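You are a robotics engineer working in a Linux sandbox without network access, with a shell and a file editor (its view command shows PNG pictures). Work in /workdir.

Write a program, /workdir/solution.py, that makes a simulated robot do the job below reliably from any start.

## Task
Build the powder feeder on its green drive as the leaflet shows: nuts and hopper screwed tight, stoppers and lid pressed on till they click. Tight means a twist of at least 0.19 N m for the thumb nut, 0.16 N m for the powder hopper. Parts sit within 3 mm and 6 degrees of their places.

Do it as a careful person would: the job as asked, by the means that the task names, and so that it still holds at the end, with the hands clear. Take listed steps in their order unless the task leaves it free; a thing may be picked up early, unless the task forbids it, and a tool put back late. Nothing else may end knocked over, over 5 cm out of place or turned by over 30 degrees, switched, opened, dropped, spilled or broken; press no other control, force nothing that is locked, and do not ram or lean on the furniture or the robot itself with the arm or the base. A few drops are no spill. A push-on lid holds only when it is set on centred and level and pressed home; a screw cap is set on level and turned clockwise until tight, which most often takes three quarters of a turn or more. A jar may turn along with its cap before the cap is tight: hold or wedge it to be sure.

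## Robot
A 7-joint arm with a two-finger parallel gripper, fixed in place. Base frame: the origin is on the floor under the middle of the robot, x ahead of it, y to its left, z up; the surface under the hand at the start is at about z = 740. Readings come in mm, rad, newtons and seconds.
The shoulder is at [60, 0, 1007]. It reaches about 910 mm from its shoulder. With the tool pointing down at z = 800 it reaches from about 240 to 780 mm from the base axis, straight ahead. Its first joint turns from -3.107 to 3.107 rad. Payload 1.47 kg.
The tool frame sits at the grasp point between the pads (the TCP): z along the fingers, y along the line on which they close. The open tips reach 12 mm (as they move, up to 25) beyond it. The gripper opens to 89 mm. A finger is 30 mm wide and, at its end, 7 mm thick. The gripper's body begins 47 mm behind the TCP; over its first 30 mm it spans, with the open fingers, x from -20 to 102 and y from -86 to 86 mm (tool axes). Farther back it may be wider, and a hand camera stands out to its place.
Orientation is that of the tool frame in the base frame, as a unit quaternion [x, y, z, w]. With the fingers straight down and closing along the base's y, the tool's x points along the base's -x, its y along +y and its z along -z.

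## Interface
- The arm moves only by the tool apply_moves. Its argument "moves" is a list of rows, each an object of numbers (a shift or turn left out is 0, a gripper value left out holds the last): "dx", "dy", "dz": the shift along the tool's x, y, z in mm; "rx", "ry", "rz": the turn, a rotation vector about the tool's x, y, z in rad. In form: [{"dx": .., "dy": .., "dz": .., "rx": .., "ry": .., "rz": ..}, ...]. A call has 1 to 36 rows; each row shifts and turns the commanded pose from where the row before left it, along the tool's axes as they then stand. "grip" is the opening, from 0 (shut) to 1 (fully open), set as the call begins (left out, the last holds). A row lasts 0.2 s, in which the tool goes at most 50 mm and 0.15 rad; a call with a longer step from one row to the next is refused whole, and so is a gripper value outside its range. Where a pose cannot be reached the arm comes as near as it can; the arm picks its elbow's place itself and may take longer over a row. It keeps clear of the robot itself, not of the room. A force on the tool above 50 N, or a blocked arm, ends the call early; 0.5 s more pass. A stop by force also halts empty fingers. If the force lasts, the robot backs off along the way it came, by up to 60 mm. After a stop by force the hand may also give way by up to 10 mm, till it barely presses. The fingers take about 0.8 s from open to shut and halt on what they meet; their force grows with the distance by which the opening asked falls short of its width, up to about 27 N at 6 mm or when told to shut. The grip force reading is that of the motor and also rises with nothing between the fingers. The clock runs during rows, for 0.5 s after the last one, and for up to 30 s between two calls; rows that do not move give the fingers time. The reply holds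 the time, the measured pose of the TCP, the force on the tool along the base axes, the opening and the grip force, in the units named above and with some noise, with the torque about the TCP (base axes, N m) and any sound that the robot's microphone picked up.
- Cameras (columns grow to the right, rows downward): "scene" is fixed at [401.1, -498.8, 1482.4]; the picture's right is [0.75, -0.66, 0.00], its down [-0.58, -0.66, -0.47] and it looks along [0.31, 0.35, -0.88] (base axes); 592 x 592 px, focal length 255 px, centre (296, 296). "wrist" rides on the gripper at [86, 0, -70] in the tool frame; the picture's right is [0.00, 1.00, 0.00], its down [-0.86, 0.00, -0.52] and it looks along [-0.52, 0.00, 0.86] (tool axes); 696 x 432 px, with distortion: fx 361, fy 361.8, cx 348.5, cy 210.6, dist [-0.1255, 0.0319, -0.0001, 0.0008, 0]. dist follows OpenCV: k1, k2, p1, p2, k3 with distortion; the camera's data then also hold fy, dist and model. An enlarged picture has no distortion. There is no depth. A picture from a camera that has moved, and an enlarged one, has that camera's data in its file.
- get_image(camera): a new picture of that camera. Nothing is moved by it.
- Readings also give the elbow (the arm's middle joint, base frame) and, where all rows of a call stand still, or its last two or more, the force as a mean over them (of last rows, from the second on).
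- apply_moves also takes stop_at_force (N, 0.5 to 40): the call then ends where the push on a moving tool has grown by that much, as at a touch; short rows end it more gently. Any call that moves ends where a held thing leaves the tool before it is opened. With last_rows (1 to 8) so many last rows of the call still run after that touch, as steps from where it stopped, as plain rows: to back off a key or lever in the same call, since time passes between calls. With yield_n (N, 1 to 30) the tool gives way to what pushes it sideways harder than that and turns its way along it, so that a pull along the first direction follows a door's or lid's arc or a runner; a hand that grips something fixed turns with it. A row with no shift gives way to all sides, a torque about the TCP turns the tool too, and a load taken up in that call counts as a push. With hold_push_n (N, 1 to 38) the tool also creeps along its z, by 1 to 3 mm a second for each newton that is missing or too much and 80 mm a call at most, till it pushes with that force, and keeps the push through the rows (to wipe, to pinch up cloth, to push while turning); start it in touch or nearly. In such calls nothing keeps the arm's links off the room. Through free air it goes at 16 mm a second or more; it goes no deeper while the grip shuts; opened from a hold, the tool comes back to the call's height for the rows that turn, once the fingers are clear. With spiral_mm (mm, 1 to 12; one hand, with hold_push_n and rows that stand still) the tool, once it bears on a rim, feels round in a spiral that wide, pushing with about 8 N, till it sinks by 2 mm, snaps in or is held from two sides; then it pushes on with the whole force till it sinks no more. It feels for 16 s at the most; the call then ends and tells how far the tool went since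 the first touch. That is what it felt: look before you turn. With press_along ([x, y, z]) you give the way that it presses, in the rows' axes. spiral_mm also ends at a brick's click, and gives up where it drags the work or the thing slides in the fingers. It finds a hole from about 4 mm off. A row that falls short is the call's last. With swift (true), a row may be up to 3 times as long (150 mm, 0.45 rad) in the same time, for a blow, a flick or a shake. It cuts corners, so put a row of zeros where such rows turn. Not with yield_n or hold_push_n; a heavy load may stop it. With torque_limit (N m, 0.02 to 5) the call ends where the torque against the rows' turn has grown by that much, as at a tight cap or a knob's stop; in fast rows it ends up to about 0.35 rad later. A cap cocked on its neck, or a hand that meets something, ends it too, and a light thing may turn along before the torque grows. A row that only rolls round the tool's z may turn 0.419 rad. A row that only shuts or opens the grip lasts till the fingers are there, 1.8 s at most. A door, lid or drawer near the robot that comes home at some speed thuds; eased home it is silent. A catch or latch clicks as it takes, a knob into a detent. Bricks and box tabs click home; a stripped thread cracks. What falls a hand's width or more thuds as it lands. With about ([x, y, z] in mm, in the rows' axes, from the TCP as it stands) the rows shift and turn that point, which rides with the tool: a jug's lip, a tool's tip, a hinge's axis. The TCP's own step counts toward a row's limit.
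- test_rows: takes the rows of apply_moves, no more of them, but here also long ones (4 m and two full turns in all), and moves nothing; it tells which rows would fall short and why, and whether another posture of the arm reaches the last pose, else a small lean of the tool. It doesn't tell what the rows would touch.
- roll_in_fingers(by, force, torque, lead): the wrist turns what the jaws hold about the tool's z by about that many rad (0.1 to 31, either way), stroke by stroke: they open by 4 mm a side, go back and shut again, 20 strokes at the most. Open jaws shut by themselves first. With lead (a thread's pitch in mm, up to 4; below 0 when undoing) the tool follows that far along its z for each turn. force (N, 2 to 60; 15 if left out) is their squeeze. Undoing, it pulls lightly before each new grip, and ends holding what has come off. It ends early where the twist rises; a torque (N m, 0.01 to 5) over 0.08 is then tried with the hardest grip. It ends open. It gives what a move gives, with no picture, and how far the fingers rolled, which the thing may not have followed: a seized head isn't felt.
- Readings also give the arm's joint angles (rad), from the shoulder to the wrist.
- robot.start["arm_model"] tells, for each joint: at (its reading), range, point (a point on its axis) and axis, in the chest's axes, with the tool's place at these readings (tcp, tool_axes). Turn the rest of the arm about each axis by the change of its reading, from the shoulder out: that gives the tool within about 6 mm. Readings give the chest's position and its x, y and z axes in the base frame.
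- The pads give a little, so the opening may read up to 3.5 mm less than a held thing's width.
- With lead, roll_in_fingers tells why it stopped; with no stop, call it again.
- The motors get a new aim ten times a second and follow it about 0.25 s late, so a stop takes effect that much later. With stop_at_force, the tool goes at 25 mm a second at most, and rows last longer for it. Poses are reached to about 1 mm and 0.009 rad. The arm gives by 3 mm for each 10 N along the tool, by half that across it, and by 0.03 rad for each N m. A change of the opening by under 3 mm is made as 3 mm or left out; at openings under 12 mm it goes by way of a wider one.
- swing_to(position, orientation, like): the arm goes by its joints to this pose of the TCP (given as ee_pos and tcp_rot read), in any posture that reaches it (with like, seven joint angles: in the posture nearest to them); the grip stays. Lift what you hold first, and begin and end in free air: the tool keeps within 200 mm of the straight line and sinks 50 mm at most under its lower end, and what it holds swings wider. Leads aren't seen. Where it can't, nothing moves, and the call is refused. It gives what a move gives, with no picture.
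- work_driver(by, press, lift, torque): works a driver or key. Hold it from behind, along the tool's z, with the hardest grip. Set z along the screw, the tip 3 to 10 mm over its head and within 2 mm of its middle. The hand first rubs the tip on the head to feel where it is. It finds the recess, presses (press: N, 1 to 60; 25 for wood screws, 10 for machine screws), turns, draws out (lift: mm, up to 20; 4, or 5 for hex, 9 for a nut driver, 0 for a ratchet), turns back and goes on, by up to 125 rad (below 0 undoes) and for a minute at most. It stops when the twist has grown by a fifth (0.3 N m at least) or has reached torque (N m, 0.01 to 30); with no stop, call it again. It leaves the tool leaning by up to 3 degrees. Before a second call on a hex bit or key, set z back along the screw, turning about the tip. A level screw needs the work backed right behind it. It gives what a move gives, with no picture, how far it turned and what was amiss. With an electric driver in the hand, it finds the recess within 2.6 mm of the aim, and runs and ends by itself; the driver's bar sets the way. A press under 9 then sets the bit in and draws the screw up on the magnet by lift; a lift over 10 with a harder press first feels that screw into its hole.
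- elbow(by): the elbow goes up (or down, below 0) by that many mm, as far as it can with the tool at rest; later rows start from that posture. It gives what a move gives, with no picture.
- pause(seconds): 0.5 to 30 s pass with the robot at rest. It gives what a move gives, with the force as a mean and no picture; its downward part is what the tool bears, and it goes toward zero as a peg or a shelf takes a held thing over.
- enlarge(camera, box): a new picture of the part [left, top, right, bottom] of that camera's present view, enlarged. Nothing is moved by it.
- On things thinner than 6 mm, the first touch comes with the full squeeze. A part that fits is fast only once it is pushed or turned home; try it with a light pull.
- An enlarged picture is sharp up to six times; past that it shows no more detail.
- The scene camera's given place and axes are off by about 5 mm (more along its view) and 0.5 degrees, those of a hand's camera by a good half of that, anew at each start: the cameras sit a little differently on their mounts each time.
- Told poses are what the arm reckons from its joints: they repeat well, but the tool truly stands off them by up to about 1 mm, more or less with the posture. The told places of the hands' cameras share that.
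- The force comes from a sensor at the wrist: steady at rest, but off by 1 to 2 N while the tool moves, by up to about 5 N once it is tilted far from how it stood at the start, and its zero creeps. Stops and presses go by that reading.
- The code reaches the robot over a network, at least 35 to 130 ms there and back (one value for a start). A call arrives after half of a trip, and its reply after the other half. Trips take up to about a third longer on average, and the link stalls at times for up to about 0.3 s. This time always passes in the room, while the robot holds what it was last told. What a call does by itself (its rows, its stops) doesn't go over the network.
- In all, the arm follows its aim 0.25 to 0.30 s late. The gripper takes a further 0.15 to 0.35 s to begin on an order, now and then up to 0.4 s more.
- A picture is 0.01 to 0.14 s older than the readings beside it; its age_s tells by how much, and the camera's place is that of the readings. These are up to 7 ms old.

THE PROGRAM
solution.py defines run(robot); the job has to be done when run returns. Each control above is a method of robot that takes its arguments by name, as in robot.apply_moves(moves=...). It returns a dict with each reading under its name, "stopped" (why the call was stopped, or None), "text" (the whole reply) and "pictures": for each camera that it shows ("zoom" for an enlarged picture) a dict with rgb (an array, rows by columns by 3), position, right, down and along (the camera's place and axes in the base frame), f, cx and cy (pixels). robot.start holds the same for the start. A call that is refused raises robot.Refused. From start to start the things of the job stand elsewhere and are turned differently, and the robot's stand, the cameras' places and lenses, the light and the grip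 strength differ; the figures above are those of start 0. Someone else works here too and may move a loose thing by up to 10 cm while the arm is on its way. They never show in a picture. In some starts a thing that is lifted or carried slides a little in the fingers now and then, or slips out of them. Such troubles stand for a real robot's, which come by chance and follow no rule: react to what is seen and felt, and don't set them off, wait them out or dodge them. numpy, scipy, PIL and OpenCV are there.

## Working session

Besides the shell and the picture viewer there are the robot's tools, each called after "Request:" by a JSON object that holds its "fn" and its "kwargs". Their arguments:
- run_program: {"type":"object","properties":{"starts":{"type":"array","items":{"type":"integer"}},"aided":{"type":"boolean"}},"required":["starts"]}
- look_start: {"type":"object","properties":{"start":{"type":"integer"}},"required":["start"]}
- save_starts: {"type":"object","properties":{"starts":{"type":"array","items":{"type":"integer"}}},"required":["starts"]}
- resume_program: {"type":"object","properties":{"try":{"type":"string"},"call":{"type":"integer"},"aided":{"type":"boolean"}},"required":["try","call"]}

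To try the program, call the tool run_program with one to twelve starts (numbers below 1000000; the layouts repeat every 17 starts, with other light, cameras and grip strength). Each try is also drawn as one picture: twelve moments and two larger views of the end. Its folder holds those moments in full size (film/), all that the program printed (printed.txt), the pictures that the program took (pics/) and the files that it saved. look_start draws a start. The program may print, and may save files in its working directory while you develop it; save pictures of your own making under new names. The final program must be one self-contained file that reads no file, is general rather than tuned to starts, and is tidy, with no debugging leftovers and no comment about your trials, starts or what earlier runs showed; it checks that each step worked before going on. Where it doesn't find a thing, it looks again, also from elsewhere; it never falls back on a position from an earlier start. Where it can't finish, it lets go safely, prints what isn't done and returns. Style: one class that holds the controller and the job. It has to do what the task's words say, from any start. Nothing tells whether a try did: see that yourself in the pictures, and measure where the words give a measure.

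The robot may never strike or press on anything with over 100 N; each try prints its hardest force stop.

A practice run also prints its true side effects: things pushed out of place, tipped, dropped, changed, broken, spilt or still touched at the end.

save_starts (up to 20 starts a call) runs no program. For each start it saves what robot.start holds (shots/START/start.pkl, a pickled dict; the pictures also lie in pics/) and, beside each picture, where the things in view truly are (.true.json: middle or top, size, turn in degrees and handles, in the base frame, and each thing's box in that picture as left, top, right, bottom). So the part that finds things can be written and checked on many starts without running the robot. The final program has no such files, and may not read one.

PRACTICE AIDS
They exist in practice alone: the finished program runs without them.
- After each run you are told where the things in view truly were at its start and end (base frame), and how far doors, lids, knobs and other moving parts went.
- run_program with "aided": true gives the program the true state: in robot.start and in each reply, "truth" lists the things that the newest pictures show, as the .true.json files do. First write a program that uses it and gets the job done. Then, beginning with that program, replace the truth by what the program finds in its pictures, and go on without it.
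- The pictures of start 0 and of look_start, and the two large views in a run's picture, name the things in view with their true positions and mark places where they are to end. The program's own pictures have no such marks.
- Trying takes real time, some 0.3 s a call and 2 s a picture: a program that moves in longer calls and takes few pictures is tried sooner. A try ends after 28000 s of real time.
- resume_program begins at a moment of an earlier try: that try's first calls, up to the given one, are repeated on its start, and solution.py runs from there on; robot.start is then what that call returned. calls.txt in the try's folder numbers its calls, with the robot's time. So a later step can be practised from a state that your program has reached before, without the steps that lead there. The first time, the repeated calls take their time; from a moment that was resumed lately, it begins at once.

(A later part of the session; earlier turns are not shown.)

Request:
{"fn": "run_program", "kwargs": {"starts": [102,106,113,116], "aided": true}}

```text
start 102: the program ran to its end; ended at 407 s after 191 calls; force stops 0; side effects: none; picture: runs/022_start102/film.png
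truly, at the start (base frame, mm): white thrust washer middle [712.0, 85.0, 771.0], turned 90.0 degrees; metering disc middle [776.0, -376.0, 748.0], turned 104.0 degrees; chamber ring middle [716.0, -252.0, 753.0], turned 110.0 degrees; chamber cover middle [575.0, -285.0, 752.0], turned -81.0 degrees; brass washer middle [660.0, 80.0, 771.0], turned 90.0 degrees; brass washer middle [660.0, 130.0, 771.0], turned 90.0 degrees; spreader shoe middle [608.0, 80.0, 760.0], turned 90.0 degrees; suction shoe middle [608.0, 130.0, 760.0], turned 90.0 degrees; stirrer middle [785.0, 120.0, 795.0], turned 90.0 degrees; thumb nut middle [702.0, 187.0, 770.0], turned 90.0 degrees; thumb nut middle [655.0, 199.0, 770.0], turned 98.0 degrees; gas stopper middle [608.0, 180.0, 768.0], turned 90.0 degrees; outlet stopper middle [608.0, 230.0, 768.0], turned 90.0 degrees; powder hopper middle [550.0, -454.0, 788.0], turned -87.0 degrees; hopper lid middle [891.0, 184.0, 757.0], turned 69.0 degrees
truly, at the end (base frame, mm): metering disc middle [650.0, -80.0, 796.0], turned 124.0 degrees; chamber ring middle [651.0, -80.0, 793.0], turned 101.0 degrees; chamber cover middle [648.0, -82.0, 834.0], turned -89.0 degrees; brass washer middle [660.0, 80.0, 771.0], turned 90.0 degrees; brass washer middle [660.0, 130.0, 771.0], turned 90.0 degrees; spreader shoe middle [608.0, 80.0, 760.0], turned 90.0 degrees; suction shoe middle [608.0, 130.0, 760.0], turned 90.0 degrees; stirrer middle [785.0, 120.0, 795.0], turned 90.0 degrees; thumb nut middle [702.0, 187.0, 770.0], turned 90.0 degrees; thumb nut middle [655.0, 199.0, 770.0], turned 98.0 degrees; gas stopper middle [608.0, 180.0, 768.0], turned 90.0 degrees; outlet stopper middle [608.0, 230.0, 768.0], turned 90.0 degrees; powder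 hopper middle [550.0, -454.0, 788.0], turned -87.0 degrees; hopper lid middle [891.0, 184.0, 757.0], turned 69.0 degrees
Looking again: the chamber cover slipped out of the fingers.
Looking again: the chamber cover was not found.
Looking again: the chamber cover was not found.
Looking again: the chamber cover was not found.
Looking again: the chamber cover was not found.
Looking again: the chamber cover was not found.
Stopped: the chamber cover could not be fitted. Not done: thrust washer, disc, ring and cover; brass washers and thumb nuts; shoes and stoppers; hopper, stirrer and lid.

start 106: the program ran to its end; ended at 123 s after 52 calls; force stops 0; side effects: none; picture: runs/022_start106/film.png
truly, at the start (base frame, mm): white thrust washer middle [712.0, 85.0, 771.0], turned 90.0 degrees; metering disc middle [791.0, -411.0, 748.0], turned 90.0 degrees; chamber ring middle [756.0, -239.0, 753.0], turned 65.0 degrees; chamber cover middle [546.0, -252.0, 752.0], turned -59.0 degrees; brass washer middle [660.0, 80.0, 771.0], turned 90.0 degrees; brass washer middle [660.0, 130.0, 771.0], turned 90.0 degrees; spreader shoe middle [608.0, 80.0, 760.0], turned 90.0 degrees; suction shoe middle [608.0, 130.0, 760.0], turned 90.0 degrees; stirrer middle [785.0, 120.0, 795.0], turned 90.0 degrees; thumb nut middle [698.0, 186.0, 770.0], turned 103.0 degrees; thumb nut middle [650.0, 168.0, 770.0], turned 93.0 degrees; gas stopper middle [608.0, 180.0, 768.0], turned 90.0 degrees; outlet stopper middle [608.0, 230.0, 768.0], turned 90.0 degrees; powder hopper middle [680.0, -369.0, 788.0], turned -73.0 degrees; hopper lid middle [803.0, 230.0, 757.0], turned 70.0 degrees
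truly, at the end (base frame, mm): white thrust washer middle [650.0, -80.0, 786.0], turned 60.0 degrees; metering disc middle [791.0, -411.0, 748.0], turned 90.0 degrees; chamber ring middle [756.0, -239.0, 753.0], turned 65.0 degrees; chamber cover middle [546.0, -252.0, 752.0], turned -59.0 degrees; brass washer middle [660.0, 80.0, 771.0], turned 90.0 degrees; brass washer middle [660.0, 130.0, 771.0], turned 90.0 degrees; spreader shoe middle [608.0, 80.0, 760.0], turned 90.0 degrees; suction shoe middle [608.0, 130.0, 760.0], turned 90.0 degrees; stirrer middle [785.0, 120.0, 795.0], turned 90.0 degrees; thumb nut middle [698.0, 186.0, 770.0], turned 103.0 degrees; thumb nut middle [650.0, 168.0, 770.0], turned 93.0 degrees; gas stopper middle [608.0, 180.0, 768.0], turned 90.0 degrees; outlet stopper middle [608.0, 230.0, 768.0], turned 90.0 degrees; powder hopper middle [680.0, -369.0, 788.0], turned -73.0 degrees; hopper lid middle [803.0, 230.0, 757.0], turned 70.0 degrees
Stopped: no way to take the metering disc. Not done: thrust washer, disc, ring and cover; brass washers and thumb nuts; shoes and stoppers; hopper, stirrer and lid.

start 113: the program ran to its end; ended at 462 s after 201 calls; force stops 0; side effects: none; picture: runs/022_start113/film.png
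truly, at the start (base frame, mm): white thrust washer middle [712.0, 85.0, 771.0], turned 90.0 degrees; metering disc middle [836.0, -381.0, 748.0], turned 75.0 degrees; chamber ring middle [700.0, -270.0, 753.0], turned 65.0 degrees; chamber cover middle [515.0, -224.0, 752.0], turned -95.0 degrees; brass washer middle [660.0, 80.0, 771.0], turned 90.0 degrees; brass washer middle [660.0, 130.0, 771.0], turned 90.0 degrees; spreader shoe middle [608.0, 80.0, 760.0], turned 90.0 degrees; suction shoe middle [608.0, 130.0, 760.0], turned 90.0 degrees; stirrer middle [785.0, 120.0, 795.0], turned 90.0 degrees; thumb nut middle [691.0, 183.0, 770.0], turned 66.0 degrees; thumb nut middle [675.0, 232.0, 770.0], turned 89.0 degrees; gas stopper middle [608.0, 180.0, 768.0], turned 90.0 degrees; outlet stopper middle [608.0, 230.0, 768.0], turned 90.0 degrees; powder hopper middle [636.0, -399.0, 788.0], turned -69.0 degrees; hopper lid middle [774.0, 221.0, 757.0], turned 112.0 degrees
truly, at the end (base frame, mm): metering disc middle [650.0, -79.0, 796.0], turned 100.0 degrees; chamber ring middle [650.0, -80.0, 793.0], turned 55.0 degrees; chamber cover middle [650.0, -80.0, 818.0], turned -90.0 degrees; brass washer middle [650.0, -140.0, 816.0], turned 68.0 degrees; spreader shoe middle [608.0, 80.0, 760.0], turned 90.0 degrees; suction shoe middle [608.0, 130.0, 760.0], turned 90.0 degrees; stirrer middle [785.0, 120.0, 795.0], turned 90.0 degrees; thumb nut middle [650.0, -19.0, 828.0], turned -131.0 degrees; thumb nut middle [650.0, -141.0, 832.0], turned 60.0 degrees; gas stopper middle [608.0, 180.0, 768.0], turned 90.0 degrees; outlet stopper middle [608.0, 230.0, 768.0], turned 90.0 degrees; powder hopper middle [636.0, -399.0, 788.0], turned -69.0 degrees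; hopper lid middle [774.0, 221.0, 757.0], turned 112.0 degrees
Stopped: 41.9281337909513 is not a number from -31.4159 to 31.4159. Not done: brass washers and thumb nuts; shoes and stoppers; hopper, stirrer and lid.

start 116: the program ran to its end; ended at 458 s after 200 calls; force stops 0; side effects: none; picture: runs/022_start116/film.png
truly, at the start (base frame, mm): white thrust washer middle [712.0, 85.0, 771.0], turned 90.0 degrees; metering disc middle [828.0, -374.0, 748.0], turned 126.0 degrees; chamber ring middle [748.0, -200.0, 753.0], turned 86.0 degrees; chamber cover middle [498.0, -268.0, 752.0], turned -51.0 degrees; brass washer middle [660.0, 80.0, 771.0], turned 90.0 degrees; brass washer middle [660.0, 130.0, 771.0], turned 90.0 degrees; spreader shoe middle [608.0, 80.0, 760.0], turned 90.0 degrees; suction shoe middle [608.0, 130.0, 760.0], turned 90.0 degrees; stirrer middle [785.0, 120.0, 795.0], turned 90.0 degrees; thumb nut middle [697.0, 166.0, 770.0], turned 93.0 degrees; thumb nut middle [646.0, 174.0, 770.0], turned 72.0 degrees; gas stopper middle [608.0, 180.0, 768.0], turned 90.0 degrees; outlet stopper middle [608.0, 230.0, 768.0], turned 90.0 degrees; powder hopper middle [645.0, -324.0, 788.0], turned -67.0 degrees; hopper lid middle [853.0, 217.0, 757.0], turned 78.0 degrees
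truly, at the end (base frame, mm): metering disc middle [650.0, -80.0, 796.0], turned 145.0 degrees; chamber ring middle [650.0, -80.0, 793.0], turned 88.0 degrees; chamber cover middle [651.0, -80.0, 818.0], turned -90.0 degrees; brass washer middle [651.0, -141.0, 816.0], turned 66.0 degrees; spreader shoe middle [608.0, 80.0, 760.0], turned 90.0 degrees; suction shoe middle [608.0, 130.0, 760.0], turned 90.0 degrees; stirrer middle [785.0, 120.0, 795.0], turned 90.0 degrees; thumb nut middle [650.0, -19.0, 828.0], turned -98.0 degrees; thumb nut middle [650.0, -141.0, 832.0], turned 42.0 degrees; gas stopper middle [608.0, 180.0, 768.0], turned 90.0 degrees; outlet stopper middle [608.0, 230.0, 768.0], turned 90.0 degrees; powder hopper middle [645.0, -324.0, 788.0], turned -67.0 degrees; hopper lid middle [853.0, 217.0, 757.0], turned 78.0 degrees
Stopped: 41.118304835709736 is not a number from -31.4159 to 31.4159. Not done: brass washers and thumb nuts; shoes and stoppers; hopper, stirrer and lid.
```

```bash
cd /workdir; dev/lg 022_start102 | cut -c1-250 | grep -v "^STATE" | sed -n 1,175p
```

```text
 #1 swing_to {'position': [560.0, 0.0, 1070.0], 'like': [0.0, 0.0, 0.0, 1.9, 0.0, 1.1, 0.0], 'orientation': [1.0, -0.0, 0.09, 0.0]} [ 559.9 0.3 1070.2] F [ 0.3 0.4 -0.2] Mz -0.01 gap 88.7 
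 #2 {8, 'grip': 1.0} [ 680.3 154.6 1070.2] F [ 1.4 1.2 -1.2] Mz -0.08 gap 88.7 
 #4 {10, 'grip': 1.0} [ 692.2 -100.2 1070.3] F [ 1.6 0.8 -1.8] Mz -0.09 gap 88.7 
 #6 {10, 'grip': 1.0} [ 603.3 -339.2 1070. ] F [ 1.3 -0.2 -2.3] Mz -0.05 gap 88.7 
 #8 {7, 'grip': 1.0} [ 474.3 -279.7 1070.2] F [ 1. 0. -1.4] Mz -0.04 gap 88.7 
 #10 {9, 'grip': 1.0} [ 555.4 -69.8 1070.1] F [ 1. 0.6 -0.9] Mz -0.04 gap 88.7 
 #12 {9, 'grip': 1.0} [ 535. 154.2 1070. ] F [ 1.3 0.7 -0.3] Mz -0.01 gap 88.7 
found drive [652. -80. 780.] 2.0 0.64
found chamber cover [ 594. -282. 740.] 8.0 0.47
found chamber ring [ 718. -252. 740.] 0.0 0.76
found metering disc [ 780. -376. 740.] 0.0 0.67
found powder hopper [ 552. -454. 744.] 0.0 0.6
found hopper lid [892. 184. 740.] 0.0 0.51
found stirrer [788. 122. 740.] 0.0 0.44
found white thrust washer [716. 86. 764.] 0.0 0.71
found white shoe [610. 82. 740.] 0.0 0.8
found red stopper [610. 232. 752.] 0.0 0.68
found blue stopper [610. 182. 752.] 0.0 0.67
found brass washer [662. 132. 768.] 0.0 0.59
found brass washer [664. 82. 768.] 0.0 0.53
found thumb nut [704. 188. 760.] 0.0 0.79
found thumb nut [658. 200. 760.] 0.0 0.78
found black shoe [610. 132. 740.] 0.0 0.51
 (real s 11.91 )
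 #14 {10} [608.2 -74.1 928.7] F [ 0.8 0.6 -0.7] Mz -0.03 gap 88.7 
cal [652.9 -79.8 780.05] -0.06 0.81
 #16 {7} [625. -76.1 978. ] F [ 0.1 0.2 -0.1] Mz 0.0 gap 88.7 
cal [652.27 -79.58 779.02] -0.09 0.73
 #18 {7} [690. -85.3 847.9] F [ 0.1 0.2 -0.1] Mz 0.0 gap 88.7 
cal [652.57 -79.61 779.05] -0.06 0.83
 #20 {10} [615.8 -74.7 874.3] F [ 1.6 0.6 -1.6] Mz -0.07 gap 88.7 
cal [652.67 -79.55 781.07] -0.04 0.8
 #22 {15} [639.7 -55.4 915.5] F [ 0. 0.2 -0.1] Mz 0.0 gap 88.7 
cal [651.42 -81.77 778.71] -0.08 0.76
 #24 {11} [645. -98.6 856.3] F [-0.1 0.4 0.2] Mz 0.0 gap 88.7 
cal [649.54 -82.02 779.09] -0.04 0.61
 #26 {25} [ 634.1 -100.6 915.8] F [ 0.2 0.2 -0.1] Mz 0.0 gap 88.7 
cal [651.49 -77.96 778.94] -0.1 0.72
 #28 {11} [650.3 -59.7 856.6] F [0.2 0.3 0. ] Mz 0.01 gap 88.7 
cal [649.4 -77.43 779.19] -0.13 0.67
mount [-0.27 2.8 0.11 0.05 0.2 -0.16] [650.12 -79.78 780.31] 0.12 [0.66 0.58 0.48 0.53 0.49 0.47 0.47 0.48]
found chamber cover [ 592. -284. 740.] 8.0 0.51
found chamber ring [ 716. -252. 740.] 0.0 0.78
found metering disc [ 776. -376. 744.] 0.0 0.67
found powder hopper [ 550. -452. 744.] 0.0 0.6
found hopper lid [890. 182. 740.] 0.0 0.51
found stirrer [784. 120. 744.] 0.0 0.47
found white thrust washer [712. 84. 768.] 0.0 0.71
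found white shoe [608. 80. 740.] 0.0 0.82
found red stopper [608. 230. 752.] 0.0 0.69
found blue stopper [608. 180. 752.] 0.0 0.67
found brass washer [660. 130. 768.] 0.0 0.66
found brass washer [660. 80. 768.] 0.0 0.59
found thumb nut [702. 186. 760.] 0.0 0.78
found thumb nut [656. 200. 760.] 0.0 0.77
found black shoe [608. 130. 740.] 0.0 0.53
STAGE finding the kit
PICK white thrust washer
 (real s 10.38 )
 #30 {15, 'grip': 0.5} [649.4 75.8 858.7] F [0.3 0.5 0. ] Mz -0.01 gap 44.0 
first white thrust washer [711.93 85.16 769.27] 0.81
 #32 {5} [712.4 85.6 815.2] F [0. 0.4 0. ] Mz 0.01 gap 44.0 
second white thrust washer [712.13 85.31 769.02] [711.91 85.22 768.76] 0.0 0.78 0.13
 true [712. 85. 771.] [769. 773.] tilt 0 yaw 90.0
grasp [711.91 85.22 792.34] 7.47 0.0
 #34 {4, 'grip': 0.5} [712.3 85.5 815.2] F [0. 0.3 0. ] Mz 0.01 gap 44.0 
 #35 {3} [711.9 85.1 802.3] F [ 0.2 0.2 -0.1] Mz 0.0 gap 44.0 
 #36 {5, 'stop_at_force': 5} [712.2 85.1 792.1] F [0.2 0.3 0. ] Mz 0.0 gap 44.0 
 #37 {4, 'grip': 0.0} [712.2 85.2 792.2] F [0.2 0.3 0. ] Mz 0.01 gap 31.6 
in hand white thrust washer [ 0.25 0.02 -0.27] [-0.43 -0.07 -0. ] 0.69
 true [712. 85. 771.] [769. 773.] tilt 0 yaw 90.0 in tool [-0.22 0.13 21.2 ]
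 #39 {6} [711.9 85. 824.2] F [ 0.1 0.3 -0.2] Mz 0.0 gap 31.6 
 #40 {18} [650.7 -79.9 842.4] F [ 0. 0.3 -0.2] Mz 0.0 gap 31.6 
in hand white thrust washer [-0.19 -0.01 0.21] [-0.06 -0.11 -0. ] 0.65
 true [651. -80. 821.] [819. 823.] tilt 0 yaw 60.0 in tool [ 0.35 -0.07 21.4 ]
place [650.4 -79.82 807.15] -22.42 0.11
 #42 {3} [650.2 -80.4 830.5] F [0.2 0.3 0. ] Mz 0.0 gap 31.6 
 #43 {3} [651.2 -79.9 830.7] F [ 0. 0.3 -0.2] Mz 0.0 gap 31.6 
 #44 {3} [650.2 -79.6 830.6] F [ 0.1 0.3 -0.1] Mz 0.0 gap 31.6 
 #45 {26, 'stop_at_force': 5} [650.2 -80.3 809. ] F [-0.2 0.3 0.4] Mz 0.01 gap 31.6 stopped in row 26: TOUCH
 #46 {5, 'stop_at_force': 5} [650.1 -80.3 809. ] F [-0.2 0.2 0.4] Mz 0.01 gap 31.6 stopped in row 5: TOUCH
short by 1.85 [-0.33 -0.47 1.85]
 #47 {4, 'grip': 0.44} [650.2 -80.3 809. ] F [0.1 0.1 0. ] Mz 0.01 gap 38.4 
 #48 {6} [650.1 -79.6 833.3] F [0.2 0.3 0. ] Mz 0.01 gap 38.4 
height white thrust washer [-0.25 -0.31 0.52] [-0.07 -0.18 0.69] 0.67 0.27
 true [650. -80. 786.] [784. 788.] tilt 0 yaw 59.0
PICK metering disc
 #50 {13, 'grip': 1.0} [ 728.1 -350.8 850.6] F [ 0.9 0.2 -0.9] Mz -0.02 gap 88.4 
first metering disc [ 775.91 -376.31 740.71] 0.86
 #52 {5} [ 773. -374.3 802.4] F [ 1. 0.1 -1.2] Mz -0.01 gap 88.4 
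second metering disc [ 775.88 -376.2 740.59] [ 775.92 -376.27 740.74] 0.0 0.71 0.07
 true [ 776. -376. 748.] [740. 756.] tilt 0 yaw 104.0
grasp [ 772.75 -374.6 776.2 ] -27.7 24.0
 #54 {4, 'grip': 0.35} [ 772.9 -374.7 802.6] F [ 1. 0.2 -1.3] Mz -0.02 gap 31.3 
 #55 {3} [ 773. -375. 789.4] F [ 1.2 0.4 -1.3] Mz -0.04 gap 31.3 
 #56 {7, 'stop_at_force': 5} [ 773. -374.7 776. ] F [ 1.2 0.4 -1. ] Mz -0.05 gap 31.3 
 #57 {4, 'grip': 0.0} [ 773. -374.6 776.1] F [ 1.1 0.1 -0.9] Mz -0.06 gap 18.9 
in hand metering disc [ 0.21 -0.01 0.11] [-0.1 -0.12 -0.04] 0.67
 true [ 776. -376. 748.] [740. 756.] tilt 0 yaw 104.0 in tool [-8.54 -0.19 26.97]
 #59 {6} [ 772.7 -374.5 808.1] F [ 1. 0.2 -3.6] Mz -0.03 gap 18.9 
 #60 {27} [646.3 -79.4 853.7] F [ 1.2 0.6 -3.1] Mz -0.04 gap 18.9 
in hand metering disc [-0.04 0.01 0.13] [-0.08 -0.02 -0.04] 0.71
 true [650. -80. 825.] [817. 834.] tilt 0 yaw 124.0 in tool [-8.46 -0. 27.68]
place [646.84 -79.31 823.06] -7.68 24.28
 #62 {3} [646.8 -79.2 841.6] F [ 1.1 0.7 -3.1] Mz -0.04 gap 18.9 
 #63 {22, 'stop_at_force': 5} [646.5 -79. 824.2] F [ 1. 0.6 -2.8] Mz -0.04 gap 18.9 stopped in row 22: TOUCH
 #64 {4, 'stop_at_force': 5} [646.5 -79. 824.2] F [ 1. 0.6 -3. ] Mz -0.04 gap 18.9 stopped in row 4: TOUCH
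short by 1.14 [-0.33 0.21 1.14]
 #65 {4, 'grip': 0.3} [646.6 -79.1 824.2] F [ 1. 0.6 -0.7] Mz -0.04 gap 26.4 
 #66 {6} [646.9 -78.9 852.6] F [ 1.2 0.6 -1.1] Mz -0.03 gap 26.4 
height metering disc [ 0.11 -0.1 0.91] [-0. -0.05 0.51] 0.77 0.07
 true [650. -80. 796.] [788. 804.] tilt 0 yaw 124.0
PICK chamber ring
 #68 {7, 'grip': 1.0} [ 666.7 -233.6 868.8] F [ 1. 0.5 -1. ] Mz -0.04 gap 88.7 
first chamber ring [ 715.77 -252.49 739.73] 0.9
 #70 {6} [ 732.7 -210.3 807.5] F [0.2 0.4 0. ] Mz 0.01 gap 88.7 
second chamber ring [ 715.75 -252.27 739.83] [ 715.75 -252.38 739.82] 0.0 0.79 0.16
 true [ 716. -252. 753.] [740. 766.] tilt 0 yaw 110.0
grasp [ 732. -210.1 779.18] -21.02 0.0
 #72 {4, 'grip': 0.22} [ 732.7 -210.4 807.7] F [0.2 0.4 0. ] Mz 0.01 gap 19.2 
 #73 {3} [ 731.9 -210.5 795.2] F [0.3 0.5 0. ] Mz 0.01 gap 19.2 
 #74 {8, 'stop_at_force': 5} [ 732.3 -209.9 779.2] F [0. 0.4 0.2] Mz 0.0 gap 19.2 
 #75 {4, 'grip': 0.0} [ 732.3 -209.8 779.1] F [0.5 0.2 0.1] Mz 0.02 gap 9.5 
in hand chamber ring [ 0.67 -1.36 -0.41] [ 0.12 0.42 -0. ] 0.76
 true [ 717. -251. 753.] [740. 766.] tilt 0 yaw 111.0 in tool [ 0.41 44.1 25.84]
 #77 {6} [ 732.2 -210.4 811. ] F [ 0.1 0.2 -1.6] Mz 0.01 gap 9.5 
 #78 {19} [673.3 -42. 848. ] F [ 0.2 0.4 -1.3] Mz 0.01 gap 9.5 
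in hand chamber ring [-0.08 0.16 0.24] [ 0.01 -0.09 0. ] 0.83
 true [651. -80. 822.] [809. 835.] tilt 0 yaw 101.0 in tool [ 0.25 44.22 25.72]
place [672.75 -42.39 819.68] -30.74 0.34
 #80 {3} [673.1 -42.7 836.4] F [ 0.2 0.4 -1.3] Mz 0.02 gap 9.5 
 #81 {20, 'stop_at_force': 5} [672.8 -42.1 818.9] F [0.1 0.4 0.3] Mz 0.02 gap 9.5 stopped in row 20: TOUCH
short by -0.78 [-0.13 0.28 -0.67]
 #82 {4, 'grip': 0.16} [672.8 -42.1 819.1] F [0.3 0.4 0.7] Mz 0.02 gap 14.5 
 #83 {7} [672.9 -42.7 849.5] F [ 0.3 0.3 -0.1] Mz 0.01 gap 14.5 
height chamber ring [ 0.29 -0.2 -0.87] [-0.01 -0.09 -1.24] 0.72 0.13
 true [651. -80. 793.] [780. 806.] tilt 0 yaw 101.0
PICK chamber cover
 #85 {10, 'grip': 1.0} [ 544.6 -259.1 893.5] F [ 0.9 0.3 -0.9] Mz -0.01 gap 88.7 
first chamber cover [ 591.37 -282.45 739.89] 0.83
 #87 {11} [ 591.2 -282.4 805.7] F [0.1 0.3 0.1] Mz 0.02 gap 88.7 
second chamber cover [ 591.29 -282.07 739.6 ] [ 591.37 -282.42 740.04] 9.38 0.79 0.08
 true [ 575. -285. 752.] [740. 764.] tilt 0 yaw -81.0
grasp [ 591.37 -282.42 774.26] -77.96 0.0
 #89 {4, 'grip': 0.47} [ 591.1 -282.4 805.8] F [0.1 0.3 0.1] Mz 0.02 gap 42.0 
 #90 {3} [ 591.3 -282.5 793.5] F [0.1 0.5 0.1] Mz 0.02 gap 42.0 
 #91 {10, 'stop_at_force': 5} [ 591.6 -282.8 774.6] F [0.1 0.1 0.1] Mz 0.03 gap 42.0 
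 #92 {4, 'grip': 0.0} [ 591.5 -282.8 774.6] F [-0.7 1. 1.1] Mz -0.03 gap 28.7 
in hand chamber cover [-0.46 -0.01 0.35] [-0.04 0.1 0.06] 0.81
 true [ 576. -285. 752.] [740. 764.] tilt 0 yaw -81.0 in tool [-1.08 15.68 22.56]
 #94 {6} [ 591.2 -282.8 806.2] F [ 0.1 0.2 -3.4] Mz 0.02 gap 28.7 
 #95 {20} [666.1 -80.3 883.1] F [ 0. 0.2 -3.4] Mz 0.01 gap 28.7 
in hand chamber cover [-2.45 0.06 3.78] [-0.03 3.32 1.26] 0.43
 true [650. -78. 858.] [845. 871.] tilt 1 yaw -93.0 in tool [-3.12 16.1 25.01]
SLID
place [666.32 -83.45 844.43] -85.97 3.3
 #97 {3} [665.8 -83.4 875.5] F [ 0. 0.4 -3.2] Mz 0.02 gap 28.7 
 #98 {3} [666.5 -83.8 875.4] F [ 0.1 0.4 -3.2] Mz 0.01 gap 28.7 
 #99 {34, 'stop_at_force': 5} [667.6 -84.9 861.5] F [ 3.2 -1.5 -2. ] Mz 0.24 gap 28.7 stopped in row 16: TOUCH
 #100 {20, 'stop_at_force': 5} [667.4 -85. 861. ] F [ 2.3 -1.5 -1.3] Mz 0.11 gap 28.7 stopped in row 5: TOUCH
blocked 16.57 [ 1.25 -1.64 16.56]
 (real s 18.04 )
 #101 {10, 'hold_push_n': 8, 'spiral_mm': 2.5, 'press_along': [0.05, 0.01, 1.0]} [667.5 -85.7 857.9] F [-3.7 1.3 4.1] Mz -0.15 gap 28.7 | the tool went since the first touch: [0.1, -0.7, -3.3]
 #102 {16, 'stop_at_force': 5} [667.5 -85.8 857.8] F [ 0.3 0.2 -1.2] Mz 0.01 gap 28.7 stopped in row 4: TOUCH
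short by 13.37 [ 0.55 -2.24 13.39]
 #103 {8} [668.5 -85.3 883.7] F [-0.1 0.2 0.2] Mz 0.01 gap 0.0 | stopped in row 7: the held thing left the tool; the commanded pose is now the measured one
MISHAP the chamber cover slipped out of the fingers
 #104 {4, 'grip': 0.11} [668.4 -85.4 883.5] F [0.1 0.4 0.1] Mz 0.02 gap 10.0 
 #105 {4} [668.9 -85.4 934.6] F [-0.1 0.3 0. ] Mz 0.01 gap 10.0 
 #106 {17, 'grip': 1.0} [ 681. 154.3 1070.6] F [ 1.4 1.4 -1.3] Mz -0.08 gap 88.7 
 #108 {10, 'grip': 1.0} [ 692.2 -100.6 1070.4] F [ 1.5 0.7 -1.9] Mz -0.07 gap 88.7 
 #110 {10, 'grip': 1.0} [ 603.2 -339.6 1069.6] F [ 1.7 -0.2 -2.5] Mz -0.05 gap 88.7 
 #112 {7, 'grip': 1.0} [ 474.3 -280.2 1070.6] F [ 1.3 -0.1 -1.4] Mz -0.03 gap 88.7 
 #114 {9, 'grip': 1.0} [ 555.4 -69.7 1069.9] F [ 1.2 0.5 -0.8] Mz -0.03 gap 88.7 
 #116 {9, 'grip': 1.0} [ 535.3 154.4 1069.2] F [ 1. 0.9 -0.5] Mz -0.02 gap 88.7 
```

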